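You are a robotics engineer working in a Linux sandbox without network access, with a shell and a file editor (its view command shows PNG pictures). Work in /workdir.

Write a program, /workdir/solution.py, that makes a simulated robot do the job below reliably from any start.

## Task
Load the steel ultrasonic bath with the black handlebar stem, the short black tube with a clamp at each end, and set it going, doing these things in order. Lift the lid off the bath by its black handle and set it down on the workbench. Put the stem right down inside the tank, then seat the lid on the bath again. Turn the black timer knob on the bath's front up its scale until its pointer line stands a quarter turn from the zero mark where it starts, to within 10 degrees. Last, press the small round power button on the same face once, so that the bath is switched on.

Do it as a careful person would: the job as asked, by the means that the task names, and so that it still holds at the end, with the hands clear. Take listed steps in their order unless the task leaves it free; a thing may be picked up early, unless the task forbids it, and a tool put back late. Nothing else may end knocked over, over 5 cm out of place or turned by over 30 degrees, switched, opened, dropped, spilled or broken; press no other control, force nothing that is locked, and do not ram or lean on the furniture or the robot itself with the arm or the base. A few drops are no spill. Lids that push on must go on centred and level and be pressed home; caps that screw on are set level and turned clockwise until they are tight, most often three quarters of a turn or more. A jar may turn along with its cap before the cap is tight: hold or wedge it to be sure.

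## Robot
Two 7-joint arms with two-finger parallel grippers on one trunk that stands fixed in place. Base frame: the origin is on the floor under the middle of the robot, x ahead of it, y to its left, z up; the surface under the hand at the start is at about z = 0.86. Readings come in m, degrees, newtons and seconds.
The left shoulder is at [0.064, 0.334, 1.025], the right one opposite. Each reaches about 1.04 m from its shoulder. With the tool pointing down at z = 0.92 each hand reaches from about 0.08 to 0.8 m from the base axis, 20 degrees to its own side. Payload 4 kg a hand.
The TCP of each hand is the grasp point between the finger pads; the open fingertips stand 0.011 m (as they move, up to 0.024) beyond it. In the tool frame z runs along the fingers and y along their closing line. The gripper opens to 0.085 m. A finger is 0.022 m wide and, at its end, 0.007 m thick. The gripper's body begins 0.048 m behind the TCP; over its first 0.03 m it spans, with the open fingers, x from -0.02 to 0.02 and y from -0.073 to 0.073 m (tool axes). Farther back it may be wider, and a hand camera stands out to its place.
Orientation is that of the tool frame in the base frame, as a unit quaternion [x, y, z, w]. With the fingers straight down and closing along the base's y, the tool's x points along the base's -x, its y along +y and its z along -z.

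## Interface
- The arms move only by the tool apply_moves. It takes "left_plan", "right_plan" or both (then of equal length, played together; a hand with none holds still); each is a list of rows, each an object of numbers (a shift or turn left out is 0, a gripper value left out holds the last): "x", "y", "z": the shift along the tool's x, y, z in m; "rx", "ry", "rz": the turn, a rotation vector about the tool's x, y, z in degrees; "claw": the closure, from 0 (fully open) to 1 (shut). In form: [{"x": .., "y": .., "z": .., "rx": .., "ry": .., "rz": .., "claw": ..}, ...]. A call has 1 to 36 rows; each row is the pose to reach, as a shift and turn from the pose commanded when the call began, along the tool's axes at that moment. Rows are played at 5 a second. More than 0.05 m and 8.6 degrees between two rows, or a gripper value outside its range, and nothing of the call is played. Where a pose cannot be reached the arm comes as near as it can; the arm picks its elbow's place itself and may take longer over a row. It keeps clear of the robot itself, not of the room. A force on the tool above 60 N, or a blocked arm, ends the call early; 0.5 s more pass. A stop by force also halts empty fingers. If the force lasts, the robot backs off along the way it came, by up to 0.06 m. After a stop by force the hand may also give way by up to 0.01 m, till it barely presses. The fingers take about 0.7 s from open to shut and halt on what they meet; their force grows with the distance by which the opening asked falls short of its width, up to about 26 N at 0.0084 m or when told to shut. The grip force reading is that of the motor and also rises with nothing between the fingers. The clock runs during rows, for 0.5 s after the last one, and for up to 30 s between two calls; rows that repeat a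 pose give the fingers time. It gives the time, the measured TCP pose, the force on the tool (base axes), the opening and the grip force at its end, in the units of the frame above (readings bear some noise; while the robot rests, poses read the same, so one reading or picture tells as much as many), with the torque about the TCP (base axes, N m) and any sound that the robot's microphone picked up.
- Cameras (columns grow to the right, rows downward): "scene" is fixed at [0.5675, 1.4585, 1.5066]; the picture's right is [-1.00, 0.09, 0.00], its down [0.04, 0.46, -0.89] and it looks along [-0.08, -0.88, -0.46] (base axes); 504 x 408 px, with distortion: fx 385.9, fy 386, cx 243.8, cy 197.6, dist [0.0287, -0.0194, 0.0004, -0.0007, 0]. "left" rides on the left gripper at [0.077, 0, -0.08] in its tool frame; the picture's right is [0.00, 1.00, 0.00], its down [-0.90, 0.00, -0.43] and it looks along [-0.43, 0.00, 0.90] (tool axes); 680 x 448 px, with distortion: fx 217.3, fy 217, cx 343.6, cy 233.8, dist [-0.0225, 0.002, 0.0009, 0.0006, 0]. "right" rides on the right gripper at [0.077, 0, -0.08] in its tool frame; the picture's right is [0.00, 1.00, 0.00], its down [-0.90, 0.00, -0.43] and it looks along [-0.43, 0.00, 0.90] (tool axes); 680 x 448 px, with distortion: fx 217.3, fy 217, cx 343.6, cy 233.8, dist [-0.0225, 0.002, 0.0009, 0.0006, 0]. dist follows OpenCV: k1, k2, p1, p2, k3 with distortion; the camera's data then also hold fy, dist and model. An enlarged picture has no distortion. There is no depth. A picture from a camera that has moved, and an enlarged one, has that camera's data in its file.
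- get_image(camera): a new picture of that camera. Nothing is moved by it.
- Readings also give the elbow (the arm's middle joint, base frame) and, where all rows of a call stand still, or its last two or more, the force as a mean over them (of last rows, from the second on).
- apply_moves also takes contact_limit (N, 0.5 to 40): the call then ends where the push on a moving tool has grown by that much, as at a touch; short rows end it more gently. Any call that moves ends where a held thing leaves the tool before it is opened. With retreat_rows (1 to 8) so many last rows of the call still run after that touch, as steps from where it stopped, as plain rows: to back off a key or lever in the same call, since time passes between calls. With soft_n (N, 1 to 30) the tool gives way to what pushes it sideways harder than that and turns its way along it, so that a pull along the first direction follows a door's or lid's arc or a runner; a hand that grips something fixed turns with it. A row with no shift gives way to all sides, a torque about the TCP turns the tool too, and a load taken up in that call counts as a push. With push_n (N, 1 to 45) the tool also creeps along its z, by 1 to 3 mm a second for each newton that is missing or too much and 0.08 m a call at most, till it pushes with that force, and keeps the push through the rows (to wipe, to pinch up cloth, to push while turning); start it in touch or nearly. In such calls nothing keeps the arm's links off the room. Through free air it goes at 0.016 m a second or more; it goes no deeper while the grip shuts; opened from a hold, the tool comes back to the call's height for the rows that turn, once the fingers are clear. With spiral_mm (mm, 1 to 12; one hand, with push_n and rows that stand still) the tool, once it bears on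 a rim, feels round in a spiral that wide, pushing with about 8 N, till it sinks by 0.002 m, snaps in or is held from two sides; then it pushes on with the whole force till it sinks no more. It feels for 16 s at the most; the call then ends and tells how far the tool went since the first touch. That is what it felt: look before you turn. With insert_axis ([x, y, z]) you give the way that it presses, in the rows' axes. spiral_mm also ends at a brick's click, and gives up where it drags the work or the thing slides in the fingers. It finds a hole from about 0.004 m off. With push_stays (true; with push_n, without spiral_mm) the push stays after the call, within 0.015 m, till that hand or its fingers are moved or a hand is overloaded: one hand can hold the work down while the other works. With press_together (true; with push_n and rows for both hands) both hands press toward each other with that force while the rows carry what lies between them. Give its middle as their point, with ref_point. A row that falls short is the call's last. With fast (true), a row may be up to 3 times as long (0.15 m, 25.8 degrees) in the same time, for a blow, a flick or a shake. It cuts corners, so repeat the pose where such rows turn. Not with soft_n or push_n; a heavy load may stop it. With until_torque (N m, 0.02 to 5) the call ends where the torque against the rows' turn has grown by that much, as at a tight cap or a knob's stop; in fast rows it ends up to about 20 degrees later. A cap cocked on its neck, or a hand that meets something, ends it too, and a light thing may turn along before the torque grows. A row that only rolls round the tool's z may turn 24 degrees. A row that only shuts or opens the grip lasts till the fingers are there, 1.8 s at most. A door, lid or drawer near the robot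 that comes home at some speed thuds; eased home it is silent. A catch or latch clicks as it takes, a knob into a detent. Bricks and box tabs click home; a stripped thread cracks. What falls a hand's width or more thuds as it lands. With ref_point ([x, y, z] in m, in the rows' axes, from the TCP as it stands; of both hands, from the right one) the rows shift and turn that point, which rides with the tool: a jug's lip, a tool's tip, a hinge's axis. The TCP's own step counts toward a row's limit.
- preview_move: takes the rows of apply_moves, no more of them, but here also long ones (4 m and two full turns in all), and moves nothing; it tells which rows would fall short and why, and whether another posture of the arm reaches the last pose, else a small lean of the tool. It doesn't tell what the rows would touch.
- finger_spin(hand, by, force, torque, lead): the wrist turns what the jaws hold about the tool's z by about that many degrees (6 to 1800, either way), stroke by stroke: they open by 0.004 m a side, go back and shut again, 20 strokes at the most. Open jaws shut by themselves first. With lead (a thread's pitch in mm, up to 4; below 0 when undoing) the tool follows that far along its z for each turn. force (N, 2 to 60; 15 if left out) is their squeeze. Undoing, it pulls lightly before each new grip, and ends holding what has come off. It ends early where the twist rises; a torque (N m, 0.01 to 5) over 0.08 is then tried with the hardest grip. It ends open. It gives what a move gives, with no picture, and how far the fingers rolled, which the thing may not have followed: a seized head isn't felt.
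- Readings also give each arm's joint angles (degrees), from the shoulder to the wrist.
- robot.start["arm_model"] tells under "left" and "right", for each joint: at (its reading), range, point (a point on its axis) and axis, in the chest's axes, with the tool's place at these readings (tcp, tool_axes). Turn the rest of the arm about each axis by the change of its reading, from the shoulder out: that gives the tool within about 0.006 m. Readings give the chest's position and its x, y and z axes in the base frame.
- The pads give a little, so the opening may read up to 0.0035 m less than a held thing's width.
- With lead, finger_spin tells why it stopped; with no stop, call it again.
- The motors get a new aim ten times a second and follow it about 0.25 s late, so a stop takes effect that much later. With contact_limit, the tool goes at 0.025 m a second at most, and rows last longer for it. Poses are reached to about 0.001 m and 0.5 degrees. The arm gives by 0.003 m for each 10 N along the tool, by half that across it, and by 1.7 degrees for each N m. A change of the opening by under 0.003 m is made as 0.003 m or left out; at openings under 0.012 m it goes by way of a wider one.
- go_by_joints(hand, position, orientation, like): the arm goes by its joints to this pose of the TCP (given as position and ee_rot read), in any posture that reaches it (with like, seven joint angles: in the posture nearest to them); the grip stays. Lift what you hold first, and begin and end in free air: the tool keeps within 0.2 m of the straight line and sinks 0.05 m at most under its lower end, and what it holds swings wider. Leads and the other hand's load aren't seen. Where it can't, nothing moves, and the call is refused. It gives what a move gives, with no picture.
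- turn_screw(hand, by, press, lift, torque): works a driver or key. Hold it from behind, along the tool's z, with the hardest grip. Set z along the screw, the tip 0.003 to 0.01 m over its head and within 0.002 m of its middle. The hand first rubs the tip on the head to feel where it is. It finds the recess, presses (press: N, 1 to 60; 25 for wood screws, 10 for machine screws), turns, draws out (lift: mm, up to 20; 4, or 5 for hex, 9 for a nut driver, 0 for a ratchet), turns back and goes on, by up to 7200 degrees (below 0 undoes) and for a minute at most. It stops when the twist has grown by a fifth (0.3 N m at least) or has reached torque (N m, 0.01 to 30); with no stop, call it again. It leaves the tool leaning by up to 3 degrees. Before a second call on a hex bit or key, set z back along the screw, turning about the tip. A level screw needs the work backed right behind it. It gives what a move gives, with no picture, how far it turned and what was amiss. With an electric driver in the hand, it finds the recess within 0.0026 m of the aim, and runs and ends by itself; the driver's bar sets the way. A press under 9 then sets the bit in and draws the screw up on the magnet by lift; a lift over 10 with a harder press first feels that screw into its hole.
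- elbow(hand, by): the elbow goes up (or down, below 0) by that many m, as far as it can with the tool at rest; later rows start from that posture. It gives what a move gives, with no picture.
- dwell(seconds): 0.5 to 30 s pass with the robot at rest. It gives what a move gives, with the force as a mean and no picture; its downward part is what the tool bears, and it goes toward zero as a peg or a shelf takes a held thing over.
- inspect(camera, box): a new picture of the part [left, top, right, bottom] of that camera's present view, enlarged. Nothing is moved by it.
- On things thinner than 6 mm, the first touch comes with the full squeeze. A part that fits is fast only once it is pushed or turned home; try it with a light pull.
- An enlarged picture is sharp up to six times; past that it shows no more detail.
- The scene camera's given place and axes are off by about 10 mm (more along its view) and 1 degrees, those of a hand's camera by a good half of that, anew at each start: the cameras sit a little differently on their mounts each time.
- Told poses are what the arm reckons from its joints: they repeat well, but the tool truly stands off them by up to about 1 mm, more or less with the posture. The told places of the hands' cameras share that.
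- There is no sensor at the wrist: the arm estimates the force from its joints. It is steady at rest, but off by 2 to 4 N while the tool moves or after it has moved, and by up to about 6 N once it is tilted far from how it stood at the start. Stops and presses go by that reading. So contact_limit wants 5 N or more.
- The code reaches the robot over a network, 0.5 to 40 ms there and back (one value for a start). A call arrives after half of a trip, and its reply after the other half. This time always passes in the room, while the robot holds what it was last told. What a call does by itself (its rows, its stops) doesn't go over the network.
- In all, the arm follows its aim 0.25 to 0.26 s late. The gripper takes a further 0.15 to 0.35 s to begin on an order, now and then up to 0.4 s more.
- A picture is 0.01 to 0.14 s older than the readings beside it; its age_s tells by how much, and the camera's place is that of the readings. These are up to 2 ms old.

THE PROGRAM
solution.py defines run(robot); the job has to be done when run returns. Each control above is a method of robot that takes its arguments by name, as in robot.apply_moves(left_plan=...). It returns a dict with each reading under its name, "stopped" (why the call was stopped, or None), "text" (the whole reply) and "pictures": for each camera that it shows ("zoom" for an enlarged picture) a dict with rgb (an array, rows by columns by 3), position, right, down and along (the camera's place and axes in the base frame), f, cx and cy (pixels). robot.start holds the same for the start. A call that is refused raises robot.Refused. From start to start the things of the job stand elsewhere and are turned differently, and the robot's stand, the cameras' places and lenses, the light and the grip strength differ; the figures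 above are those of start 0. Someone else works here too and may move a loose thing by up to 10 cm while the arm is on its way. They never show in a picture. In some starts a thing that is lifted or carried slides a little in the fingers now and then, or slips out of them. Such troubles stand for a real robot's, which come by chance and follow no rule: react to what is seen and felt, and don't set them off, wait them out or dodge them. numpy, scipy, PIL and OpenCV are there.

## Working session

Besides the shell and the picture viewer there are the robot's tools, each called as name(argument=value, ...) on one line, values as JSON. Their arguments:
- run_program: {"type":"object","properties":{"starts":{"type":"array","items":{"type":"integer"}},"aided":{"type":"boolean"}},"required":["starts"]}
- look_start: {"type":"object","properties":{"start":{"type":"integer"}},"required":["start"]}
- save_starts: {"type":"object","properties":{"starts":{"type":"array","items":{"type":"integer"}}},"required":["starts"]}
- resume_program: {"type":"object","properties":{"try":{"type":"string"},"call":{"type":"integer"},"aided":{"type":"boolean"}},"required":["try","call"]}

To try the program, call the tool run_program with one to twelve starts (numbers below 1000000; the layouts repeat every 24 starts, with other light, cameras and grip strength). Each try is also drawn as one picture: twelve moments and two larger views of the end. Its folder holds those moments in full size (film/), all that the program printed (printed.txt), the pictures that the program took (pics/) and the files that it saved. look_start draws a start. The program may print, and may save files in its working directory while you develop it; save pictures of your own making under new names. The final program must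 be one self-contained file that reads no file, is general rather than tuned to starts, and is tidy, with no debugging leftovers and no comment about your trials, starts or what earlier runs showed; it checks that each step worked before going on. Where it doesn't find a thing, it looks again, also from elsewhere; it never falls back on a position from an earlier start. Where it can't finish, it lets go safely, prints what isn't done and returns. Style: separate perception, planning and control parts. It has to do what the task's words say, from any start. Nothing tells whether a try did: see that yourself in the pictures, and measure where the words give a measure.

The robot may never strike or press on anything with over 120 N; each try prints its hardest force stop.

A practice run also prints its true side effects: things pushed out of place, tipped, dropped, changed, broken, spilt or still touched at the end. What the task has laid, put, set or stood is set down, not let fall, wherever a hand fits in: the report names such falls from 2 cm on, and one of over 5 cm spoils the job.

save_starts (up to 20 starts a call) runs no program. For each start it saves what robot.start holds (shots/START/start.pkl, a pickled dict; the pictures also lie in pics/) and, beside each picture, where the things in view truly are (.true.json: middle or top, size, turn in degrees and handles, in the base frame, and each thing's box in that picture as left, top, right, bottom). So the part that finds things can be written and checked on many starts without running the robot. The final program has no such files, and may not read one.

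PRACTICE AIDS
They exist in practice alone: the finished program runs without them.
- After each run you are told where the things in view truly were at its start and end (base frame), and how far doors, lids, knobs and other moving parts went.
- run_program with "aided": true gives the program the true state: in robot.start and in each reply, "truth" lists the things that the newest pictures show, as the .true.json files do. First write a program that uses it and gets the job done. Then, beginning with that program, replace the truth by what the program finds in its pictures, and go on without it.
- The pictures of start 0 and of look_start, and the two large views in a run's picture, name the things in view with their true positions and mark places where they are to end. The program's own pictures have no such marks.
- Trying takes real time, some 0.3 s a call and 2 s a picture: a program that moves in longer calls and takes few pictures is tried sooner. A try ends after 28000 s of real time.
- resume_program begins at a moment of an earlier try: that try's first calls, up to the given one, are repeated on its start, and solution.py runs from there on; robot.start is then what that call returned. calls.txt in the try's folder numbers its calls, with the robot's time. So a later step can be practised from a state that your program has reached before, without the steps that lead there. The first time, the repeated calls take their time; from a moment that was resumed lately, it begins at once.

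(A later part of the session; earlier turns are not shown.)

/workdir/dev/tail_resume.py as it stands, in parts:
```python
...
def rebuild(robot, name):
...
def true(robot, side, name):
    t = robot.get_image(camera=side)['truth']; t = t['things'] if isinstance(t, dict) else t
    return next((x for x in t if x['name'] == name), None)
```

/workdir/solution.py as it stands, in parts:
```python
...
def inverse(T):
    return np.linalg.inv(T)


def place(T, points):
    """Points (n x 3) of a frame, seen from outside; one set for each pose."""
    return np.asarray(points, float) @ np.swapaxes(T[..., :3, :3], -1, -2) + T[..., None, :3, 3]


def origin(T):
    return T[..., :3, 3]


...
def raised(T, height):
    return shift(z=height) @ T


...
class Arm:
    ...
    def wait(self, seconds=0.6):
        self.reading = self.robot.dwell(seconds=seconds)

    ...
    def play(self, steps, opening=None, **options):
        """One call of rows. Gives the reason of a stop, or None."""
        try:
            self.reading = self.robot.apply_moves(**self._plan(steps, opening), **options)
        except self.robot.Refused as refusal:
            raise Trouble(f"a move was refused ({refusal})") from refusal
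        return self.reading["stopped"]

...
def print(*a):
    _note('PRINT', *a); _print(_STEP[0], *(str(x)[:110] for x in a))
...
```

```bash
cd /workdir; cat dev/common.py dev/tail_log.py; ls runs/020_start5 runs/020_start5/film
```

```text
import sys,glob,pickle,json,time
src=''.join(open(f).read() for f in sorted(glob.glob('/workdir/src/*.py')))
import os
if open('/workdir/dev/_all.py').read()!=src:
    open(f'/workdir/dev/_all{os.getpid()}.tmp','w').write(src); os.replace(f'/workdir/dev/_all{os.getpid()}.tmp','/workdir/dev/_all.py')
from _all import *
def load(f): return pickle.load(open(f,'rb'))
def truth(s):
    T={}
    for c in ['scene','left','right']:
        for t in json.load(open(f'/workdir/shots/{s%24}/pics/000_{c}.true.json'))['things']: T[t['name']]=t
    return T
def tpose(t,z): return flat_pose(t['centre'][0],t['centre'][1],z,t['yaw'])
def rpose(r,h): return pose(r[h+'_position'],Rotation.from_quat(r[h+'_ee_rot']).as_matrix())
def start_view(s,h):
    d=load(f'/workdir/shots/{s}/start.pkl'); return View(d['pictures'][h],Mount(),rpose(d,h),d[h+'_width'])
def dots(im,v,P,col=(0,255,0),sc=1):
    uv,d=v.project(np.asarray(P).reshape(-1,3))
    for u in uv[d>0.01]:
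        if abs(u).max()<5000: cv2.circle(im,tuple(int(round(k)) for k in (u+0.5)*sc-0.5),0 if sc==1 else 1,col,-1)
def tile(ims,cols,f='view/t.png'):
    ims=list(ims)
    while len(ims)%cols: ims.append(np.zeros_like(ims[0]))
    cv2.imwrite('/workdir/'+f,np.vstack([np.hstack(ims[i:i+cols]) for i in range(0,len(ims),cols)])[:,:,::-1])
def survey(f):
    d=load(f); m=Mount(); d['views']=[View(p,m,t,min(o,0.085)) for p,t,o in d['data']]; d['mount']=m; return d
def tilt_of(T): return np.degrees(np.arccos(np.clip(T[..., 2, 2], -1.0, 1.0)))
def show(T): return f"{np.round(origin(T)*1000,1)} yaw {yaw_of(T):.2f} tilt {tilt_of(T):.2f}"
def overlay(v,T,edges_for,half=0.1,size=440,g=0.6):
    c,d=v.project(origin(T)); r=half*v.focal[0]/d; sc=size/(2*r)
    M=np.array([[sc,0,size/2-sc*c[0]],[0,sc,size/2-sc*c[1]]])
    im=cv2.warpAffine((255*(v.rgb/255.)**g).astype(np.uint8),M,(size,size),flags=cv2.INTER_CUBIC)
    e=edges_for(place(inverse(T),[v.eye])[0]); uv,dd=v.project(place(T,e.points)); uv=uv*sc+M[:,2]
    for u in uv[dd>0.01]:
        if abs(u).max()<5000: cv2.circle(im,tuple(int(round(k)) for k in u),1,(0,255,0),-1)
    return im
def runlog(r):
    d=load(glob.glob(f'/workdir/runs/{r}*/log.pkl')[0]); V=[]
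    for e in d['log']:
        if e['picture']['rgb'].ndim<3: e['picture']['rgb']=cv2.imdecode(e['picture']['rgb'],1)
        m=Mount(); m.error=d['log'][-1]['error'] if e['side']==d['log'][-1]['side'] else np.eye(4); v=View(e['picture'],m,e['tool'],e['opening']); v.e=e; v.tool=e['tool']; V.append(v)
    d['V']=V; d['side']=d['log'][-1]['side']; st=d['start']
    d['chain']=Chain(st['arm_model'][d['side']],pose(st['chest position'],np.transpose(st['chest axes']))); return d
def label(v,i):
    im=cv2.resize(v.rgb,(680,448)).copy(); cv2.putText(im,f"{i} {v.e['step']} t={v.e['time']:.0f}",(5,18),0,0.6,(0,255,0),2); return im


# ---- development only
import pickle as _pk, time as _time, sys as _sys
_LOG, _STEP, _JOB, _LINES = [], ["survey"], [], []
_print = print
def _note(*a):
    _LINES.append(' '.join(str(x) for x in a))
def print(*a):
    _note('PRINT', *a); _print(_STEP[0], *(str(x)[:110] for x in a))
def tilt_of(T): return np.degrees(np.arccos(np.clip(T[..., 2, 2], -1.0, 1.0)))
def _sh(T): return f"{np.round(origin(T)*1000,1)} y{yaw_of(T):.1f} t{tilt_of(T):.1f}"
_view_of = Arm.view_of
def _logged(self, picture):
    p = dict(picture); p['rgb'] = cv2.imencode('.png', np.ascontiguousarray(p['rgb']), [cv2.IMWRITE_PNG_COMPRESSION, 1])[1]
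    _LOG.append(dict(picture=p, tool=self.tool, opening=min(self.opening, FULL_OPENING), side=self.side,
                     error=self.mount.error.copy(), time=self.reading["time_s"], joints=self.joints, step=_STEP[0]))
    _note(f"  picture {len(_LOG)-1} t={self.reading['time_s']} by {_sys._getframe(2).f_code.co_name}")
    return _view_of(self, picture)
Arm.view_of = _logged
def _wrap(name):
    f = getattr(Job, name)
    def g(self, *a, **k):
        _STEP[0] = name; _JOB[:] = [self]; _note('STEP', name, self.arm.reading['time_s'], 'calls', _CALLS[0])
        r = f(self, *a, **k); _note('  ->', r); return r
    g.__name__ = name
    setattr(Job, name, g)
for _n in ("lid_is_off", "take_off_lid", "stem_is_in", "load_stem", "lid_is_seated", "seat_lid", "timer_is_set", "turn_knob", "bath_is_on", "press_button"):
    _wrap(_n)
_DEPTH = [0]
def _spy(name, start=None):
    f = globals()[name]
    def g(*a, **k):
        _DEPTH[0] += 1
        try: r = f(*a, **k)
        finally: _DEPTH[0] -= 1
        if _DEPTH[0] == 0:
            if isinstance(r, Found):
                extra = '' if start is None else 'moved ' + _sh(inverse(a[start]) @ r.pose)
                if name == 'fit_held_stem': extra = 'moved ' + _sh(a[2] @ inverse(a[1]) @ r.pose)
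                _note(f"    {name} {r.score:.2f} {_sh(r.pose)} {'' if r.shape is None else r.shape.widths[0]} {extra}")
            else: _note(f"    {name} {r}")
        return r
    globals()[name] = g
for _n, _s in (("fit_edges", 1), ("fit_stem", 1), ("fit_held_stem", None), ("search_stem", None), ("search_lid", None), ("search_bath", None), ("pointer_angle", None), ("display_is_lit", None), ("calibrate", None)):
    _spy(_n, _s)
_begin = Hand.begin
def _b(self, ways, purpose):
    w = _begin(self, ways, purpose); _note(f"    way to {purpose}: {len(ways)} ways, merit {w.merit:.1f}, end {_sh(w.waypoints[-1])}", np.round(np.degrees(self.arm.joints)), w.detail[1:3] if purpose == 'the knob' else ('grip ' + _sh(w.detail[0]) + f' {w.detail[1]:.3f} low ' + _sh(w.detail[3][-1])) if purpose == 'carry the stem' else ''); return w
Hand.begin = _b
_pinch = Arm.pinch
def _p(self, *a):
    try: _pinch(self, *a)
    finally: _note('    pinch', self.opening, self.force)
Arm.pinch = _p
_feel = Hand.feel_along
def _f(self, w, *a, **k):
    try: return _feel(self, w, *a, **k)
    finally: _note('    felt: left', np.round(1000 * (origin(w[-1]) - origin(self.arm.tool)), 1), self.arm.force)
Hand.feel_along = _f
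_lower = Hand.lower
def _l(self, w, *a, **k):
    _lower(self, w, *a, **k); _note('    lowered: above the planned end by', np.round(1000 * (self.arm.tool[2, 3] - w[-1][2, 3]), 1), self.arm.force, self.arm._value('moment'))
Hand.lower = _l
_CALLS = [0]
class _Spy:
    def __init__(self, robot): self._r = robot
    def __getattr__(self, n):
        f = getattr(self._r, n)
        if n in ('start', 'Refused') or not callable(f): return f
        def g(**k):
            try: r = f(**k); _CALLS[0] += 1
            except self._r.Refused as e: _note(f'    refused {n}', str(e)[:150]); raise
            if r.get('stopped'): _note(f'    stop (call {_CALLS[0]})', r['stopped'][:150])
            if r.get('heard'): _note(f'    heard (call {_CALLS[0]})', r['heard'])
            if n == 'preview_move' and 'every row is in reach' not in r['text']: _note('    preview', r['text'][:200].replace('\n', ' '))
            return r
        return g
_run = run
def run(robot):
    np.set_printoptions(precision=4, suppress=True, linewidth=200)
    t0 = _time.time()
    try:
        _run(_Spy(robot))
    finally:
        w = _JOB[0].world if _JOB else None
        _note('real', round(_time.time() - t0), 'cpu', round(_time.process_time()))
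        start = {k: v for k, v in robot.start.items() if k != "pictures"}
        open('notes.txt', 'w').write('\n'.join(_LINES) + '\n')
        _pk.dump(dict(log=_LOG, start=start, bath=w and w.bath, bench=w and w.bench, lid=w and w.lid, stem=w and w.stem and (w.stem.pose, STEM_SHAPES.index(w.stem.shape))), open("log.pkl", "wb"))
runs/020_start5:
calls.txt
film
film.png
log.pkl
notes.txt
pics
printed.txt
solution.py

runs/020_start5/film:
00_0s.png
01_17s.png
02_55s.png
03_74s.png
04_94s.png
05_123s.png
06_147s.png
07_179s.png
08_214s.png
09_254s.png
10_298s.png
11_346s.png
```

```bash
cd /workdir; cat src/30_view.py src/35_calib.py src/40_match.py
```

```text
# =============================================================================
# Perception: pictures
# =============================================================================

class Mount:
    """Where a hand camera truly sits, relative to its told place."""

    def __init__(self):
        self.error = np.eye(4)


class View:
    """One picture of a hand camera, with the means to relate it to space."""

    def __init__(self, picture, mount, tool, opening):
        self.rgb = np.ascontiguousarray(picture["rgb"])
        u, _, vt = np.linalg.svd(np.column_stack([picture[k] for k in ("right", "down", "along")]))
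        self.told = pose(picture["position"], u @ vt)
        self.mount = mount
        self.focal = np.array([picture["f"], picture.get("fy", picture["f"])])
        self.centre = np.array([picture["cx"], picture["cy"]])
        self.distortion = np.array(picture.get("dist", np.zeros(5)), float)
        self.size = np.array(self.rgb.shape[1::-1])
        self.log = np.log(self.rgb.astype(np.float32) + 6.0)
        self.colour = cv2.GaussianBlur(self.log, (0, 0), 0.8)
        self.grey = self.colour.mean(axis=2)
        self.clear = self._clear_of_hand(tool, opening)

    @property
    def camera(self):
        return self.told @ self.mount.error

    @property
    def eye(self):
        return origin(self.camera)

    def _clear_of_hand(self, tool, opening):
        covered = np.zeros(self.grey.shape, np.uint8)
        for part in hand_parts(round(opening, 3))[:11]:
            pixels, depth = self.project(place(tool, part))
            if (depth > 0.01).any():
                hull = cv2.convexHull(np.clip(pixels[depth > 0.01], -4000, 4000).astype(np.int32))
                cv2.fillConvexPoly(covered, hull, 1)
        reach = int(0.05 * self.focal[0])
        return cv2.distanceTransform(1 - covered, cv2.DIST_L2, 3) > reach

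    def project(self, points):
        """Pixels and depths of points."""
        camera = self.camera
        local = (points - origin(camera)) @ camera[:3, :3]
        depth = local[..., 2]
        x, y = (local[..., k] / np.maximum(depth, 1e-3) for k in (0, 1))
        k1, k2, p1, p2, k3 = self.distortion
        r2 = np.minimum(x * x + y * y, 5.0)
        radial = 1 + r2 * (k1 + r2 * (k2 + r2 * k3))
        tangential = x * x + y * y < 5.0
        bent = np.stack([x * radial + tangential * (2 * p1 * x * y + p2 * (r2 + 2 * x * x)),
                         y * radial + tangential * (2 * p2 * x * y + p1 * (r2 + 2 * y * y))], -1)
        return bent * self.focal + self.centre, depth

    def rays(self, pixels):
        """Directions of pixels in the camera's own axes."""
        matrix = np.array([[self.focal[0], 0, self.centre[0]], [0, self.focal[1], self.centre[1]], [0, 0, 1]])
        flat = cv2.undistortPointsIter(np.asarray(pixels, float).reshape(-1, 1, 2), matrix, self.distortion,
                                       None, None, (cv2.TERM_CRITERIA_COUNT, 12, 0))[:, 0]
        return np.c_[flat, np.ones(len(flat))]

    def shows(self, pixels, depth=1.0):
        """Which pixels lie in the picture and are not covered by the hand."""
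        inside = np.all((pixels >= 2) & (pixels <= self.size - 3), axis=-1) & (depth > 0.02)
        index = np.clip(np.rint(pixels), 0, self.size - 1).astype(int)
        return inside & self.clear[index[..., 1], index[..., 0]]

    def look_up(self, image, points):
        """The image's values at points in space, and which of them are in view."""
        pixels, depth = self.project(points)
        return sample(image, pixels), self.shows(pixels, depth)


class Lens:
    """What the camera of the open hand would show from other poses of the tool."""

    def __init__(self, view, tool):
        self.view, self.tool = view, tool
        self.in_tool = origin(inverse(tool) @ view.camera)
        self.depth_in_picture = cv2.distanceTransform(np.pad(view.clear, 1).astype(np.uint8), cv2.DIST_L2, 3)

    def off_centre(self, tools, targets):
        """From 0, where all targets are in the middle of the picture, to 1 and over, where one is at its rim."""
        inside, seen = self.view.look_up(self.depth_in_picture, place(self.tool @ inverse(tools), targets))
        return 1.1 - (inside * seen).min(-1) / self.depth_in_picture.max()


def sample(image, pixels):
    """Bilinear values of an image at pixels of any array shape."""
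    flat = np.clip(pixels, -10, 10000).reshape(-1, 2).astype(np.float32)
    count, width = len(flat), 1024
    flat = np.vstack([flat, np.zeros((width - count % width, 2), np.float32)]).reshape(-1, width, 2)
    values = cv2.remap(image, flat, None, cv2.INTER_LINEAR, borderMode=cv2.BORDER_REPLICATE)
    return values.reshape((-1,) + image.shape[2:])[:count].reshape(pixels.shape[:-1] + image.shape[2:])


def level_grid(low, high, cell, z):
    """Points (nx x ny x 3) of a level grid."""
    xs, ys = (np.arange(a, b, cell) for a, b in zip(low, high))
    return np.stack(np.broadcast_arrays(xs[:, None], ys[None, :], z), -1)


# =============================================================================
# Perception: how the hand camera sits on its mount
# =============================================================================

def grain_features(view, bench, radius=0.42, cell=0.0015):
    """Features of the bench's top as seen from straight above: places, descriptors and rays."""
    low = view.eye[:2] - radius
    grid = level_grid(low, low + 2 * radius, cell, bench)
    grey, seen = view.look_up(view.grey, grid)
    image = np.clip(90 * (grey - ndimage.uniform_filter(grey, 41)) * 2 + 128, 0, 255).astype(np.uint8)
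    usable = cv2.erode(seen.astype(np.uint8), np.ones((9, 9)))
    keys, descriptors = cv2.SIFT_create(1500, contrastThreshold=0.02).detectAndCompute(image, usable)
    if len(keys) < 2:
        return None
    points = np.c_[low + cell * np.array([key.pt[::-1] for key in keys]), np.full(len(keys), bench)]
    return points, descriptors, view.rays(view.project(points)[0])


def matched_rays(views, bench):
    """For features seen twice: the told camera pose and the ray, in either picture."""
    features = [(view, grain_features(view, bench)) for view in views]
    matches = []
    for (view_a, a), (view_b, b) in combinations([pair for pair in features if pair[1]], 2):
        near = np.linalg.norm(a[0][:, None] - b[0][None], axis=-1) < 0.035
        for pair in cv2.BFMatcher().knnMatch(a[1], b[1], k=2, mask=near.astype(np.uint8)):
            if len(pair) == 2 and pair[0].distance < 0.65 * pair[1].distance:
                matches.append((view_a.told, a[2][pair[0].queryIdx], view_b.told, b[2][pair[0].trainIdx]))
    return [np.array(column) for column in zip(*matches)]


def calibrate(mount, views):
    """Correct the mount so that the wood grain falls on the same spots in all views. Gives the bench's height."""
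    def error_of(values):
        return pose(values[:3]) @ spin(values[3:6])

    def misses(values, told_a, rays_a, told_b, rays_b):
        spots = []
        for told, rays in ((told_a, rays_a), (told_b, rays_b)):
            camera = told @ error_of(values)
            direction = (camera[:, :3, :3] @ rays[..., None])[..., 0]
            spots.append(origin(camera) + direction * (BENCH_HEIGHT + values[6] - camera[:, 2, 3:]) / direction[:, 2:])
        expected_spread = np.r_[0.005, 0.005, 0.007, 0.01, 0.01, 0.01, 0.0005]
        return np.r_[(spots[0] - spots[1])[:, :2].ravel() * 1000, np.tile(0.3 * values / expected_spread, 100)]

    values = np.zeros(7)
    for scales in ((6, 2), (2, 1)):
        matches = matched_rays(views, BENCH_HEIGHT + values[6])
        if not matches or len(matches[0]) < 100:
            raise Trouble("the pictures show too little of the bench")
        for scale in scales:
            fit = least_squares(misses, values, args=matches, loss="cauchy", f_scale=scale, x_scale=1e-3, max_nfev=20)
            values = fit.x
        mount.error = error_of(values)
    return BENCH_HEIGHT + values[6]


# =============================================================================
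# Perception: finding a known shape
# =============================================================================

Found = namedtuple("Found", "pose score shape", defaults=[None])
NOTHING = Found(np.eye(4), 0.0)
# Edge points of a shape as one camera sees it, each with the edge's direction, its outward
# side, and whether the inward side has to be the darker one.
Edges = namedtuple("Edges", "points tangents outward dark")


def best_of(finds):
    return max(finds, key=lambda found: found.score, default=NOTHING)


def contrast_score(views, poses, dark, light, full=0.6, hidden=0.3):
    """How well, from -1 to 1, each pose puts the dark points on darker pixels than their light partners."""
    total, weight = np.zeros(len(poses)), np.zeros(len(poses))
    inner, outer = place(poses, dark), place(poses, light)
    for view in views:
        low, seen_low = view.look_up(view.grey, inner)
        high, seen_high = view.look_up(view.grey, outer)
        seen = seen_low & seen_high
        total += (np.clip((high - low) / full, -1, 1) * seen).sum(-1)
        weight += seen.sum(-1) + hidden / len(views) * (~seen).sum(-1)
    return total / weight


def dark_spots(views, low, high, cell, z, span):
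    """Grid points at height z that are darker than their surroundings in most views that show them."""
    grid = level_grid(low, high, cell, z)
    votes, shown = np.zeros(grid.shape[:2]), np.zeros(grid.shape[:2])
    for view in views:
        grey, seen = view.look_up(view.grey, grid)
        around = ndimage.maximum_filter(np.where(seen, grey, 0), int(span / cell))
        votes += seen & (grey < around - 0.6)
        shown += seen
    return grid[votes > 0.6 * shown]


def best_distinct(poses, scores, count, apart=0.03):
    kept = []
    for i in np.argsort(-scores)[:200 * count]:
        if all(np.linalg.norm(origin(poses[i]) - origin(poses[j])) > apart for j in kept):
            kept.append(i)
        if len(kept) == count:
            break
    return poses[kept]


def climb(score, start, steps):
    """The best pose near the start, by ever finer level shifts and turns."""
    moves = np.array(list(product((0, -1, 1, -2, 2), repeat=3)), float)
    for length, degrees in steps:
        poses = pose(origin(start) + length * moves * (1, 1, 0)) @ turn(Z, degrees * moves[:, 2]) \
            @ pose(rotation=start[:3, :3])
        scores = score(poses)
        start = poses[np.argmax(scores)]
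    return Found(start, float(scores.max()))


def search_level(views, spots, yaws, dark, light, count):
    """The few best places of a shape among the given spots and turns."""
    if not len(spots):
        return []
    poses = (pose(spots)[:, None] @ turn(Z, yaws)).reshape(-1, 4, 4)
    for stride, keep in ((9, 12000), (3, 2000), (1, 2000)):
        scores = contrast_score(views, poses, dark[::stride], light[::stride])
        order = np.argsort(-scores)[:keep]
        poses, scores = poses[order], scores[order]
    return sorted((climb(lambda near: contrast_score(views, near, dark, light, full=1.0), T,
                         ((0.003, 3.0), (0.0015, 1.5), (0.001, 0.7)))
                   for T in best_distinct(poses, scores, count)), key=lambda found: -found.score)


def straight_edge(a, b, outward, dark, spacing):
    points = along([a, b], spacing)
    return Edges(points, *(np.tile(unit(v), (len(points), 1)) for v in (np.subtract(b, a), outward)),
                 np.full(len(points), dark))


def outline_edges(corners, dark, spacing, sides=(0, 1, 2, 3), inset=0.004):
    """Edges along chosen sides of a rectangle."""
    ends = [(corners[side], corners[(side + 1) % 4]) for side in sides]
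    return joined([straight_edge(a + inset * unit(b - a), b - inset * unit(b - a),
                                 (a + b) / 2 - corners.mean(0), dark, spacing) for a, b in ends])


def silhouette_edges(cylinders, eye, spacing, grain=0.0004):
    """The outline of a dark thing made of cylinders, as seen from the eye."""
    hulls = [cylinder_rims(*cylinder, count=20) for cylinder in cylinders]
    middle = np.vstack(hulls).mean(0)
    ahead = unit(middle - eye)
    right = unit(np.cross(ahead, np.eye(3)[np.argmin(np.abs(ahead))]))
    axes, focal = np.array([right, np.cross(ahead, right), ahead]), np.linalg.norm(middle - eye) / grain

    def flatten(points):
        local = (points - eye) @ axes.T
        return focal * local[:, :2] / np.maximum(local[:, 2:], 0.01), local[:, 2]

    corner = flatten(np.vstack(hulls))[0].min(0) - 12
    mask = np.zeros((np.ptp(flatten(np.vstack(hulls))[0], axis=0)[::-1] + 24).astype(int), np.uint8)
    for hull in hulls:
        cv2.fillConvexPoly(mask, cv2.convexHull(np.rint(flatten(hull)[0] - corner).astype(np.int32)), 1)
    contour = np.vstack(cv2.findContours(mask, cv2.RETR_EXTERNAL, cv2.CHAIN_APPROX_NONE)[0])[::int(spacing / grain), 0]
    slopes = np.gradient(cv2.GaussianBlur(mask.astype(np.float32), (0, 0), 3))
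    outward = -unit(np.stack([slope[contour[:, 1], contour[:, 0]] for slope in slopes[::-1]], -1))
    pixels, depths = flatten(np.vstack([np.linspace(*np.split(hull, 2), 12).reshape(-1, 3) for hull in hulls]))
    depth = depths[np.argmin(np.linalg.norm((contour + corner)[:, None] - pixels, axis=-1), axis=1)]
    points = eye + (np.c_[(contour + corner) / focal, np.ones(len(depth))] * depth[:, None]) @ axes
    return Edges(points, (outward[:, ::-1] * (-1, 1)) @ axes[:2], outward @ axes[:2], np.ones(len(points), bool))


def joined(edge_sets):
    return Edges(*(np.concatenate(part) for part in zip(*edge_sets)))


def find_edges(view, T, edges, reach):
    """For each edge point the strongest step in the picture across the edge, within reach (m).

    Gives which points are in view, which found a step, where (pixels), and the pixel normals.
    """
    pixels, depth = view.project(place(T, edges.points))
    tangent = unit(view.project(place(T, edges.points + 0.001 * edges.tangents))[0] - pixels)
    normal = np.stack([-tangent[:, 1], tangent[:, 0]], -1)
    side = np.sum((view.project(place(T, edges.points + 0.001 * edges.outward))[0] - pixels) * normal, -1)
    normal *= np.where(side < 0, -1, 1)[:, None]
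    span = np.maximum(2.0, reach * view.focal[0] / np.maximum(depth, 0.03))
    offsets = np.linspace(-1, 1, 41) * span[:, None]
    line = pixels[:, None] + offsets[..., None] * normal[:, None]
    step = sum(sample(view.colour, line + k * tangent[:, None] + normal[:, None])
               - sample(view.colour, line + k * tangent[:, None] - normal[:, None]) for k in (-1.5, 0, 1.5)) / 3
    linear = np.exp(sample(view.grey, line))
    strength = np.where(edges.dark[:, None], step.mean(-1), np.sqrt((step ** 2).mean(-1)))
    rank = strength * linear * (1 - 0.4 * np.linspace(-1, 1, 41) ** 2)
    best = np.argmax(rank, axis=1)
    rows = np.arange(len(best))
    seen = view.shows(line[:, 0], depth) & view.shows(line[:, -1], depth)
    hit = seen & (strength[rows, best] > 0.06) & (best > 0) & (best < 40)
    return seen, hit, line[rows, best], normal


def fit_edges(views, start, edges_for, reaches, freedom=(0, 1, 5), tolerance=0.0012, axes=np.eye(3)):
    """Refine a pose till the shape's edges lie on those in the pictures.

    edges_for(eye) gives the edges seen from a point of the shape's frame. freedom lists the
    coordinates that may change: shifts along the axes (0 to 2) and turns about them (3 to 5).
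    The score is the share of the edge points in view that end within the tolerance.
    """
    def moved(T, values):
        change = np.zeros(6)
        change[list(freedom)] = values
        return pose(origin(T) + axes @ change[:3]) @ spin(axes @ change[3:] * 10) @ pose(rotation=T[:3, :3])

    def misses(values, T, matches):
        out = []
        for view, points, pixels, normal in matches:
            predicted, depth = view.project(place(moved(T, values), points))
            out.append(np.sum((predicted - pixels) * normal, -1) * depth / view.focal[0])
        return np.concatenate(out)

    T, score = start, 0.0
    for reach in reaches:
        matches, shown = [], 0
        for view in views:
            edges = edges_for(place(inverse(T), [view.eye])[0])
            seen, hit, pixels, normal = find_edges(view, T, edges, reach)
            matches.append((view, edges.points[hit], pixels[hit], normal[hit]))
            shown += seen.sum()
        if sum(len(match[1]) for match in matches) < 20:
            return Found(T, 0.0)
        fit = least_squares(misses, np.zeros(len(freedom)), args=(T, matches), loss="cauchy",
                            f_scale=reach / 4, x_scale=1e-3, max_nfev=15)
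        T, score = moved(T, fit.x), np.sum(np.abs(fit.fun) < tolerance) / shown
    return Found(T, float(score))
```

```bash
cd /workdir; cat src/50_things.py src/60_kin.py
```

```text
# =============================================================================
# Perception: the bath
# =============================================================================

def bath_probes():
    """Pairs of a black and a steel-coloured point on the bath's front."""
    dark, light = [], []
    for panel in (DIAL_PLATE, DISPLAY):
        rim = outline_edges(on_front(*panel), True, 0.009, sides=(1, 2, 3), inset=0.006)
        dark.append(rim.points - 0.005 * rim.outward)
        light.append(rim.points + 0.006 * rim.outward)
    dark = np.vstack(dark)
    bare = [(x, FRONT, z) for x in np.linspace(-0.12, 0.12, 5) for z in (0.07, 0.11, 0.15)]
    bare += [(x, FRONT, 0.035) for x in (-0.12, -0.1, 0.075, 0.12)]
    return np.vstack([dark, dark[np.arange(len(bare)) * 3 % len(dark)]]), np.vstack(light + [bare])


def bath_edges(eye, is_open):
    edges = [outline_edges(on_front(*DIAL_PLATE), True, 0.002, sides=(1, 2, 3)),
             outline_edges(on_front(*DISPLAY), True, 0.003)]
    if eye[1] > FRONT - 0.04:
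        edges = []
    if is_open:
        edges.append(outline_edges(rectangle(TANK_HALF, BATH_TOP), False, 0.005))
    edges.append(outline_edges(rectangle(BATH_HALF, BATH_TOP), False, 0.008, inset=0.012))
    return joined(edges)


def search_bath(views, bench, low, high):
    """The best match of the bath's front, with its knob between two corners of the bench."""
    dark, light = bath_probes()
    spots = dark_spots(views, low, high, 0.006, bench + KNOB[2], 0.07)
    finds = search_level(views, spots, np.arange(-170, -9, 5.0), dark - KNOB, light - KNOB, 8)
    return Found(finds[0].pose @ pose(-KNOB), finds[0].score) if finds else NOTHING


class Surface:
    """Where a loose thing can lie: the bench round the bath, the tank's floor or the bath's top."""

    def __init__(self, bath, height):
        self.bath, self.height, self.z = bath, height, bath[2, 3] + height

    def dark_spots(self, views, low, high, cell, above, span):
        spots = dark_spots(views, low, high, cell, self.z + above, span)
        half = TANK_HALF if self.height == TANK_FLOOR else BATH_HALF
        over_bath = np.all(np.abs(place(inverse(self.bath), spots)[:, :2]) < half, axis=1)
        return spots[over_bath == (self.height > 0)]


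# =============================================================================
# Perception: the stem
# =============================================================================

def stem_probes():
    """Pairs of a point on the stem and one beside it, the same for either way round."""
    dark = [(x, 0.009 * side, 0) for x in np.linspace(-0.05, 0.05, 7) for side in (-1, 1)]
    light = [(x, 0.03 * side, 0) for x in np.linspace(-0.05, 0.05, 7) for side in (-1, 1)]
    for end, y in product((-1, 1), (-1, 0, 1)):
        dark.append((0.06 * end, 0.007 * y, 0))
        light.append(((0.094 - 0.008 * abs(y)) * end, 0.02 * y, 0))
    order = np.arange(len(dark)) * 7 % len(dark)
    return np.array(dark)[order], np.array(light)[order]


def fit_stem(views, start, shape, reaches=(0.008, 0.004, 0.003), **options):
    found = fit_edges(views, start, lambda eye: silhouette_edges(shape.parts, eye, 0.003), reaches, **options)
    return found._replace(shape=shape)


def align_stem(views, start, shape):
    """The level pose near the start at which the stem's outline parts the darkest from the lightest."""
    outlines = [silhouette_edges(shape.parts, place(inverse(start), [view.eye])[0], 0.006) for view in views]

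    def score(poses):
        return sum(contrast_score([view], poses, edges.points - 0.003 * edges.outward,
                                  edges.points + 0.003 * edges.outward, full=1.5) for view, edges in zip(views, outlines))

    return climb(score, start, ((0.007, 4.5), (0.004, 2.5), (0.002, 1.2))).pose


def search_stem(views, surface, low, high):
    """The stem, lying on the surface between two corners."""
    spots = surface.dark_spots(views, low, high, 0.006, 0.02, 0.07)
    finds = search_level(views, spots, np.arange(0, 180, 10.0), *stem_probes(), 6)
    starts = [(at_height(find.pose, surface.z + shape.height) @ turn(Z, flip), shape)
              for find in finds[:2] if find.score > 0.6 for shape, flip in product(STEM_SHAPES, (0, 180))]
    return best_of(fit_stem(views, align_stem(views, T, shape), shape, (0.005, 0.003, 0.003)) for T, shape in starts)


def fit_held_stem(view, tool, grip, shape):
    """The stem between the fingers, where it may have swung down about the pads."""
    parts = [(*place(inverse(grip), ends), radius) for *ends, radius in shape.parts]
    downward = -np.sign(grip[0, 3] * grip[1, 1])
    fits = [fit_edges([view], tool @ turn(Y, downward * swing), lambda eye: silhouette_edges(parts, eye, 0.003),
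                      (0.006, 0.004, 0.003), (1, 4), 0.002, tool[:3, :3]) for swing in (0, 8, 16, 24)]
    found = next(found for found in fits if found.score > best_of(fits).score - 0.05)
    return Found(found.pose @ inverse(grip), found.score, shape)


def lies_in_tank(stem, bath):
    points = place(inverse(bath) @ stem.pose, stem.shape.points)
    return np.all(np.abs(points[:, :2]) < TANK_HALF + 0.008) and points[:, 2].max() < BATH_TOP - 0.02


# =============================================================================
# Perception: the lid
# =============================================================================

def lid_probes():
    """Pairs of a point on the handle and one on the plate beside it."""
    xs = np.linspace(-0.03, 0.03, 7)
    dark = [(x, 0, 0) for x in xs for _ in (-1, 1)]
    light = [(x, 0.013 * side, 0) for x in xs for side in (-1, 1)]
    for end, y in product((-1, 1), (-1, 0, 1)):
        dark.append((0.03 * end, 0, 0))
        light.append((0.075 * end, 0.012 * y, 0))
    order = np.arange(len(dark)) * 7 % len(dark)
    return np.array(dark)[order], np.array(light)[order]


def handle_edges(eye):
    return silhouette_edges(HANDLE_PARTS, eye, 0.002)


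def lid_edges(eye):
    return joined([handle_edges(eye),
                   outline_edges(rectangle(LID_HALF, LID_THICKNESS), False, 0.006, inset=0.008)])


def plain_steel(view):
    """The pixels that show neither wood nor an edge."""
    edge = ndimage.gaussian_gradient_magnitude(view.grey, 1.5) > 0.025
    return (~wood_mask(view) & ~edge).astype(np.float32)


def fit_lid(view, steel, start):
    """The outline and the handle have to match, with plain steel between them; the handle tells the pose."""
    whole = fit_edges([view], start, lid_edges, (0.012, 0.006, 0.003))
    handle = fit_edges([view], whole.pose, handle_edges, (0.004, 0.002))
    plate = level_grid(0.01 - LID_HALF, LID_HALF - 0.008, 0.008, LID_THICKNESS).reshape(-1, 3)
    plain, seen = view.look_up(steel, place(handle.pose, plate[np.any(np.abs(plate[:, :2]) > (0.055, 0.025), axis=1)]))
    plainness = (plain * seen).sum() / max(seen.sum(), len(seen) / 2)
    return Found(handle.pose, (whole.score + handle.score) / 2 * min(plainness / 0.9, 1) ** 2)


def search_lid(view, surface, low, high):
    """The lid, lying on the surface between two corners."""
    spots = surface.dark_spots([view], low, high, 0.004, HANDLE_HEIGHT, 0.03)
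    finds = search_level([view], spots, np.arange(-180, 0, 6.0), *lid_probes(), 6)
    steel = plain_steel(view)
    return best_of(fit_lid(view, steel, raised(find.pose, -HANDLE_HEIGHT)) for find in finds if find.score > 0.25)


# =============================================================================
# Perception: the timer knob and the display
# =============================================================================

def pointer_angle(view, bath):
    """How far the knob's white line stands clockwise from the zero mark at the top; None if no line shows."""
    across, outward = np.linspace(-0.003, 0.003, 13), np.linspace(0.0045, 0.0095, 6)
    strip = np.stack(np.broadcast_arrays(across, 0.0, outward[:, None]), -1).reshape(-1, 3)
    offsets = np.arange(-0.002, 0.0021, 0.001)
    centres = bath @ pose(KNOB - KNOB_LENGTH * Y) @ shift(offsets[:, None], 0.0, offsets)
    guesses = (centres[:, :, None] @ turn(Y, np.arange(0, 360, 4.0))).reshape(-1, 4, 4)
    grey, seen = view.look_up(view.grey, place(guesses, strip))
    grey = grey.reshape(len(guesses), len(outward), len(across))
    beside = np.maximum(grey[..., 0], grey[..., -1])
    contrast = (grey[..., 5:8].mean(-1) - beside).min(-1) * seen.all(-1)
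    best = np.argmax(contrast)
    if contrast[best] < 0.35:
        return None
    weights = np.maximum(np.exp(grey[best]) - 1.3 * np.exp(beside[best])[:, None], 1e-6)
    drift = np.polyfit(outward, weights @ across / weights.sum(1), 1)[0]
    x, _, z = (inverse(bath) @ guesses[best])[:3, :3] @ (drift, 0, 1)
    return float(wrap(np.degrees(np.arctan2(x, z)) - 135) + 135)


def display_is_lit(view, bath):
    """Whether green letters glow in the display."""
    left, right, bottom, top = DISPLAY
    points = [(x, FRONT, z) for x in np.linspace(left + 0.007, right - 0.007, 48)
              for z in np.linspace(bottom + 0.006, top - 0.006, 16)]
    red, green, _ = view.look_up(view.colour, place(bath, points))[0].T
    glowing = (green > np.percentile(green, 20) + 1.0) & (green > np.log(90)) & (green > red - 0.03)
    return glowing.mean() > 0.06


# =============================================================================
# Planning: the arm
# =============================================================================

DOWN = turn(Y, 180.0)


def tool_attitude(heading, lean, roll):
    """Fingers down, leaning forward along the heading; with no roll the camera is behind and below."""
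    return turn(Z, heading) @ turn(Y, 180.0 - np.asarray(lean, float)) @ turn(Z, roll)


def backed(T, distance):
    return T @ shift(z=-distance)


class Chain:
    """One arm's kinematics, for many postures at once. Joint angles are in radians."""

    LONGEST_STRETCH = 0.724  # from shoulder to wrist, with the elbow still a little bent

    def __init__(self, model, chest):
        self.reference = np.radians(model["at"])
        self.limits = np.radians(model["range"])
        self.points = place(chest, model["point"])
        self.axes = unit(np.array(model["axis"]) @ chest[:3, :3].T)
        u, _, vt = np.linalg.svd(np.transpose(model["tool_axes"]))
        self.tool = chest @ pose(model["tcp"], u @ vt)
        self.shoulder = np.array([*self.points[0, :2], self.points[1, 2]])

    def forward(self, q):
        """Tool poses, and each joint's point and axis."""
        R, t = np.tile(np.eye(3), (len(q), 1, 1)), np.zeros((len(q), 3))
        points, axes = [], []
        for point, axis, angle in zip(self.points, self.axes, (q - self.reference).T):
            points.append(R @ point + t)
            axes.append(R @ axis)
            K = np.cross(np.eye(3), axis)
            R = R @ (np.eye(3) + np.sin(angle)[:, None, None] * K + (1 - np.cos(angle))[:, None, None] * (K @ K))
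            t = points[-1] - R @ point
        return pose(t, R) @ self.tool, np.stack(points, 1), np.stack(axes, 1)

    def solve(self, q, goal, rounds):
        """Damped steps towards the goal. Gives the postures, what is left of the error, and the elbows."""
        for _ in range(rounds + 1):
            T, points, axes = self.forward(q)
            error = np.c_[origin(goal) - origin(T), 0.3 * rotation_vector(goal @ inverse(T))]
            J = np.concatenate([np.cross(axes, origin(T)[:, None] - points), 0.3 * axes], -1)
            step = (J @ np.linalg.solve(np.swapaxes(J, 1, 2) @ J + 1e-4 * np.eye(6), error[..., None]))[..., 0]
            step *= np.minimum(1, 0.4 / (np.abs(step).max(1, keepdims=True) + 1e-9))
            q = np.clip(q + step, *self.limits.T)
        return q, np.linalg.norm(error, axis=1), points[:, 3]

    def track(self, q, path, distance):
        """The least freedom, in degrees, that each posture keeps while the tool follows the path.

        It is bounded by the joints' limits, the elbow's room and the forearm's distance from things.
        """
        freedom = np.full(len(q), 90.0)
        side = np.sign(self.shoulder[1])
        for goal in path:
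            q, error, elbow = self.solve(q, goal, 3)
            to_limit = np.degrees(np.minimum(q - self.limits[:, 0], self.limits[:, 1] - q)).min(1)
            forearm = np.linspace(origin(backed(goal, WRIST_TO_TCP)), elbow, 6)
            room = 300 * np.min([elbow[:, 2] - self.shoulder[2] - 0.1, side * elbow[:, 1] + 0.02,
                                 distance(forearm).min(0) - 0.04], axis=0)
            freedom = np.minimum(freedom, np.minimum(to_limit, room) - 5000 * np.maximum(error - 0.002, 0))
        return freedom

    def postures_for(self, waypoints, present, distance):
        """Postures in which the arm can begin a path, each with its merit, the best first."""
        path = densify(waypoints, 0.04, 10.0)
        wrist = origin(backed(path[0], WRIST_TO_TCP))
        towards = np.sign(self.axes[0, 2]) * np.radians(bearing(wrist - self.shoulder))
        seeds = [(towards + swivel, 0.5, swivel, 1.3, forearm, bend, roll)
                 for swivel, (forearm, bend), roll in product(
                     (0, -0.5, 0.5, -1.1, 1.1), ((0, 1.1), (-2, -0.8), (2, -0.8)), (-2, 0, 2))]
        q, error, _ = self.solve(np.vstack([present, seeds]), path[0], 25)
        q = q[error < 0.002]
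        if not len(q):
            return []
        freedom = self.track(q, path, distance)
        merit = (np.minimum(freedom, 20) - 0.02 * np.degrees(np.abs(q - present)).max(1)
                 - 0.03 * np.degrees(np.abs(q[:, 2]) + np.abs(q[:, 4])))
        postures = []
        for i in np.argsort(-merit):
            if freedom[i] > 1 and all(np.abs(q[i] - other).max() > 0.3 for other, _ in postures):
                postures.append((q[i], float(merit[i])))
        return postures

    def stretch(self, T):
        """By how much the wrist of each tool pose lies beyond the arm's comfortable reach."""
        return np.linalg.norm(origin(backed(T, WRIST_TO_TCP)) - self.shoulder, axis=-1) - self.LONGEST_STRETCH

    def within_reach(self, T):
        """The tool pose, drawn towards the shoulder on its level as far as the reach needs."""
        wrist = origin(backed(T, WRIST_TO_TCP)) - self.shoulder
        allowed = np.sqrt(max((self.LONGEST_STRETCH - 0.005) ** 2 - wrist[2] ** 2, 0.01))
        return pose(-max(np.hypot(*wrist[:2]) - allowed, 0) * unit(wrist * (1, 1, 0))) @ T
```

View /workdir/runs/020_start5/film/06_147s.png

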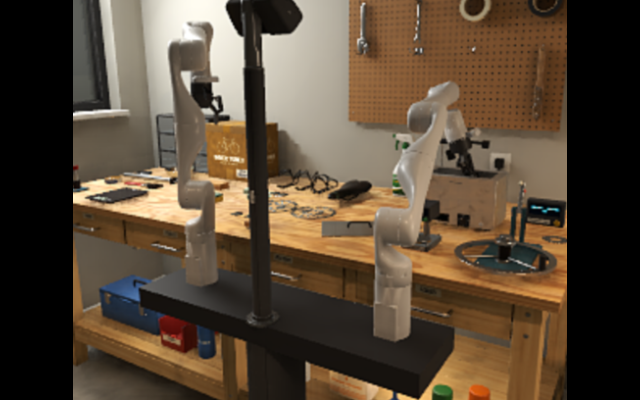

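```bash
cd /workdir; cat dev/tail_resume.py; for r in 10 11 12 2 4 7 8; do echo == $r; grep -B4 -m2 "lowered" runs/020_start$r/notes.txt | tail -5 | cut -c1-200; grep -h "carry the stem" runs/020_start$r/notes.txt | tail -1 | sed 's/.*grip/grip/'; done
```

```text
# ---- development only
import pickle as _pk, glob as _glob
def rebuild(robot, name):
    np.set_printoptions(precision=4, suppress=True, linewidth=200)
    d = _pk.load(open(_glob.glob(f'/workdir/runs/{name}*/log.pkl')[0], 'rb'))
    now = dict(robot.start); robot.start = {**d['start'], **now}
    side = d['log'][-1]['side']; arm = Arm(robot, side); arm.mount.error = d['log'][-1]['error']
    S = [e for e in d['log'] if e['step'] == 'survey' and e['side'] == side][-8:]
    for e in S:
        if e['picture']['rgb'].ndim < 3: e['picture']['rgb'] = cv2.imdecode(e['picture']['rgb'], 1)
    views = [View(e['picture'], arm.mount, e['tool'], e['opening']) for e in S]
    room = Room(d['bench'], (0.12, d['bath'][1, 3] - 0.45), (1.0, d['bath'][1, 3] + 0.7))
    for v in views: room.add(v)
    world = World(room, d['bath']); world.lid = d['lid']
    stem = search_stem(views, Surface(d['bath'], 0.0), room.low, room.high)
    if stem.score > 0.55: world.note_stem(stem)
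    return Job(Scout(Hand(arm, world), Lens(views[-1], S[-1]['tool']))), d
def true(robot, side, name):
    t = robot.get_image(camera=side)['truth']; t = t['things'] if isinstance(t, dict) else t
    return next((x for x in t if x['name'] == name), None)
== 10
    fit_edges 0.71 [ 780.6 -349.5  860. ] y-90.1 t0.0  moved [-0.1  0.   0. ] y-0.5 t0.0
    stop (call 74) stopped in row 5 (right hand): the force on the tool changed by as much as was asked; the commanded pose now lies on the row's line, as far along as t
    felt: left [ -0.2   0.6 -18.6] [-0.5 -0.1 -0.8]
    felt: left [-0.3  0.9 -4.9] [-1.5 -3.   7.1]
    lowered: above the planned end by -3.1 [-1.5 -3.   7.1] [ 0.64 -0.24  0.23]
grip [-40.1   0.    7.7] y0.0 t165.0 0.056 low [  2.5  12.1 117.1] y-174.0 t40.2
== 11
    fit_held_stem 0.99 [387.7 -48.4 950.9] y-2.6 t0.1 0.031 moved [0.  0.2 0. ] y-0.0 t0.0
  picture 18 t=147.0 by load_stem
    fit_edges 0.89 [ 732.9 -237.2  859.9] y-135.5 t0.0  moved [2.5 0.7 0. ] y-0.3 t0.0
    felt: left [-0.   0.4 -2.6] [-1.4 -0.3  3.8]
    lowered: above the planned end by -5.4 [-1.4 -0.3  3.8] [ 0.03 -0.32  0.01]
grip [-42.6   0.    6.6] y0.0 t145.0 0.056 low [ -0.3  -0.8 110.4] y-179.0 t32.6
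== 12
    fit_held_stem 0.88 [353.6 -90.2 950.8] y-27.7 t0.3 0.031 moved [-0.  -0.8 -0.2] y-0.0 t0.3
  picture 19 t=153.1 by load_stem
    fit_edges 0.74 [ 756.1 -236.5  860. ] y-92.0 t0.0  moved [ 3.6 -1.2  0. ] y-0.1 t0.0
    felt: left [ 0.3 -0.9 -1.5] [0.4 1.  5. ]
    lowered: above the planned end by -6.5 [0.4 1.  5. ] [-0.06  0.3   0.31]
grip [-41.4   0.    7.3] y0.0 t155.0 0.056 low [ 14.1  11.1 114. ] y0.7 t36.1
== 2
    fit_edges 0.70 [ 784.8 -200.2  859.9] y-94.3 t0.0  moved [1.4 0.3 0. ] y-0.7 t0.0
    stop (call 92) stopped in row 6 (right hand): the force on the tool changed by as much as was asked; the commanded pose now lies on the row's line, as far along as t
    felt: left [  0.6  -0.6 -13.2] [-1.  -1.  -2.3]
    felt: left [ 0.2 -0.3 -0.7] [1.5 0.8 5. ]
    lowered: above the planned end by -7.3 [1.5 0.8 5. ] [-0.09  0.13 -0.11]
grip [-40.1   0.    7.7] y0.0 t165.0 0.056 low [  2.9  11.  119.5] y-3.0 t43.8
== 4
    fit_held_stem 0.97 [ 275.1 -241.   950.8] y108.6 t0.3 0.031 moved [ 0.   0.7 -0.2] y-0.0 t0.2
  picture 20 t=158.5 by load_stem
    fit_edges 0.83 [ 707.7 -339.5  859.9] y-124.2 t0.0  moved [ 2.8 -1.1  0. ] y-0.5 t0.0
    felt: left [-0.3  0.  -0.3] [0.5 0.3 1.9]
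    lowered: above the planned end by -7.7 [0.5 0.3 1.9] [0.05 0.   0.1 ]
grip [51.4  0.   7.3] y180.0 t155.0 0.066 low [  0.   -0.1 109.2] y-179.3 t35.7
== 7
    fit_held_stem 1.00 [315.8 -95.6 951.4] y17.5 t0.2 0.031 moved [-0.  -0.4 -0.1] y0.0 t0.1
  picture 18 t=144.0 by load_stem
    fit_edges 0.78 [ 761.  -289.1  860. ] y-137.6 t0.0  moved [ 1.8 -0.7  0. ] y-0.5 t0.0
    felt: left [-0.1 -1.7 -4. ] [2.8 0.5 2.5]
    lowered: above the planned end by -4.0 [2.8 0.5 2.5] [-0.36  0.61  0.2 ]
grip [-40.1   0.    7.7] y0.0 t165.0 0.056 low [  0.   -1.2 112.9] y8.0 t35.4
== 8
    fit_held_stem 0.99 [ 387.8 -186.9  951.1] y121.3 t0.2 0.031 moved [-0.   0.2  0.2] y0.0 t0.3
  picture 20 t=194.1 by load_stem
    fit_edges 0.85 [ 784.  -266.3  859.3] y-133.9 t0.0  moved [2.1 0.4 0. ] y-0.6 t0.0
    felt: left [-0.2  0.1 -1. ] [2.  0.7 0.7]
    lowered: above the planned end by -7.0 [2.  0.7 0.7] [ 0.02  0.12 -0.07]
grip [50.1  0.   7.7] y180.0 t165.0 0.066 low [  9.5  -3.1 107.7] y34.8 t35.2
```

```bash
cd /workdir; cat src/*.py dev/tail_resume.py > solution.py; cat >> solution.py <<'EOF'
def run(robot):
    job, d = rebuild(robot, '020_start5'); arm = job.arm
    def tell(tag):
        t = true(robot, arm.side, 'stem')
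        c = np.array(t['centre']) if t else None
        print(tag, 'tool in bath', np.round(1000*origin(inverse(d['bath']) @ arm.tool),1), 'F', arm.force, 'open', arm.opening,
              None if t is None else ('stem in bath', np.round(1000*place(inverse(d['bath']), [c])[0],1), 'in tool', np.round(1000*place(inverse(arm.tool), [c])[0],1), t['size'], t.get('yaw'), {k:v for k,v in t.items() if k not in ('centre','size','yaw','box','name')}))
    tell('at 70')
    arm.wait(0.6); tell('wait')
    for k in range(3):
        arm.play([inverse(arm.tool) @ raised(arm.tool, 0.004)]*2); tell('up')
    for k in range(5):
        arm.play([inverse(arm.tool) @ raised(arm.tool, -0.004)]*2); tell('down')
EOF
```

```text
(no output)
```

resume_program(try="020_start5", call=70, aided=true)

```text
start 5: the program ran to its end; ended at 168 s after 19 calls; force stops 0; side effects: stem is still touched; picture: runs/021_start5/film.png
truly, at the start (base frame, m): bath lid middle [0.732, -0.3, 1.056], turned -90.0 degrees; plywood workbench top [0.65, 0.4, 0.86], turned -90.0 degrees; handlebar stem middle [0.266, -0.144, 0.881], turned 84.0 degrees; ultrasonic bath middle [0.732, -0.3, 0.95], turned -90.0 degrees; ultrasonic bath timer knob middle [0.636, -0.334, 0.892], turned to 0.0 degrees (shut 0.0, open 270.0); ultrasonic bath power button middle [0.642, -0.395, 0.886], slid to -0.0 (shut 0.0, open 0.002); thickness gauge plunger middle [0.4, -0.27, 1.01], slid to -0.0 (shut 0.0, open 0.03); thickness gauge power button middle [0.38, -0.292, 0.955], slid to -0.0 (shut 0.0, open 0.003); feeler arm middle [0.551, -0.53, 1.025], turned to 105.0 degrees (shut -3.0, open 105.0); run-out handwheel middle [0.368, -0.534, 0.895], turned to 60.0 degrees (shut 0.0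, open 360.0); nail brush middle [0.3, 0.3, 0.877], turned 0.0 degrees
truly, at the end (base frame, m): bath lid middle [0.463, -0.027, 0.876], turned -59.0 degrees; plywood workbench top [0.65, 0.4, 0.86], turned -90.0 degrees; handlebar stem middle [0.731, -0.299, 0.984], turned 98.0 degrees; ultrasonic bath middle [0.732, -0.3, 0.95], turned -90.0 degrees; ultrasonic bath timer knob middle [0.636, -0.334, 0.892], turned to 0.0 degrees (shut 0.0, open 270.0); ultrasonic bath power button middle [0.642, -0.395, 0.886], slid to -0.0 (shut 0.0, open 0.002); ultrasonic bath cord middle [0.968, -0.299, 0.905]; feeler arm middle [0.551, -0.53, 1.025], turned to 105.0 degrees (shut -3.0, open 105.0); greasy sprocket middle [0.68, -0.62, 0.861], turned -90.0 degrees; thickness gauge plunger middle [0.4, -0.27, 1.01], slid to -0.0 (shut 0.0, open 0.03); shock pump handle middle [1.0, -0.13, 1.102], slid to 0.0 (shut 0.0, open 0.09); ultrasonic bath plug middle [1.097, -0.34, 1.02], turned -90.0 degrees; thickness gauge power button middle [0.38, -0.292, 0.955], slid to -0.0 (shut 0.0, open 0.003); glazed brake pad middle [0.4, 0.47, 0.862], turned -90.0 degrees; run-out zero button middle [0.52, -0.638, 0.96], slid to -0.0 (shut 0.0, open 0.003); worn out brake pad middle [0.4, 0.4, 0.862], turned -90.0 degrees
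truly, parts that move: ultrasonic bath timer knob turns from 0 (shut) to 270 (open) degrees: 0 at the start, 0 to 0 on the way, 0 at the end; ultrasonic bath power button slides from 0 (shut) to 2 (open) mm: -0 at the start, -0 to -0 on the way, -0 at the end; thickness gauge plunger slides from 0 (shut) to 30 (open) mm: -0 at the start, -0 to -0 on the way, -0 at the end; thickness gauge power button slides from 0 (shut) to 3 (open) mm: -0 at the start, -0 to -0 on the way, -0 at the end; feeler arm turns from -3 (shut) to 105 (open) degrees: 105 at the start, 105 to 105 on the way, 105 at the end; run-out handwheel turns from 0 (shut) to 360 (open) degrees: 60 at the start, 60 to 60 on the way, 60 at the end; run-out zero button slides from 0 (shut) to 3 (open) mm: -0 at the start, -0 to -0 on the way, -0 at the end; shock pump handle slides from 0 (shut) to 90 (open) mm: 0 at the start, 0 to 0 on the way, 0 at the end
at 70 tool in bath [ 28.    4.3 162.1] F [-0.9 -0.7 -1.6] open 0.0308 None
wait tool in bath [ 28.2   4.4 161.5] F [-0.8 -0.5 -1.5] open 0.0308 None
up tool in bath [ 27.1   4.  165. ] F [-1.4 -1.  -2.5] open 0.0308 None
up tool in bath [ 27.5   4.1 169.1] F [-0.8 -2.2 -3.8] open 0.0308 None
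up tool in bath [ 27.6   4.5 172.9] F [-1.3 -1.6 -1.9] open 0.0308 None
down tool in bath [ 27.6   4.4 169.8] F [-0.6 -1.3 -2.2] open 0.0308 None
down tool in bath [ 27.8   4.8 165.7] F [-0.3 -1.9 -2.4] open 0.0308 None
down tool in bath [ 27.9   4.6 161.5] F [-0.8 -0.5 -1. ] open 0.0308 None
down tool in bath [ 27.8   4.8 157.4] F [-0.8 -1.3 -1.7] open 0.0308 None
down tool in bath [ 27.2   4.3 153.5] F [-0.1 -1.7 -1.7] open 0.0308 None
```

```bash
cd /workdir; sed -i "s/true(robot, arm.side, 'stem')/true(robot, arm.side, 'handlebar stem')/; s/at 70/at 71/" solution.py; tail -14 solution.py | head -5
```

```text
    return next((x for x in t if x['name'] == name), None)
def run(robot):
    job, d = rebuild(robot, '020_start5'); arm = job.arm
    def tell(tag):
        t = true(robot, arm.side, 'handlebar stem')
```

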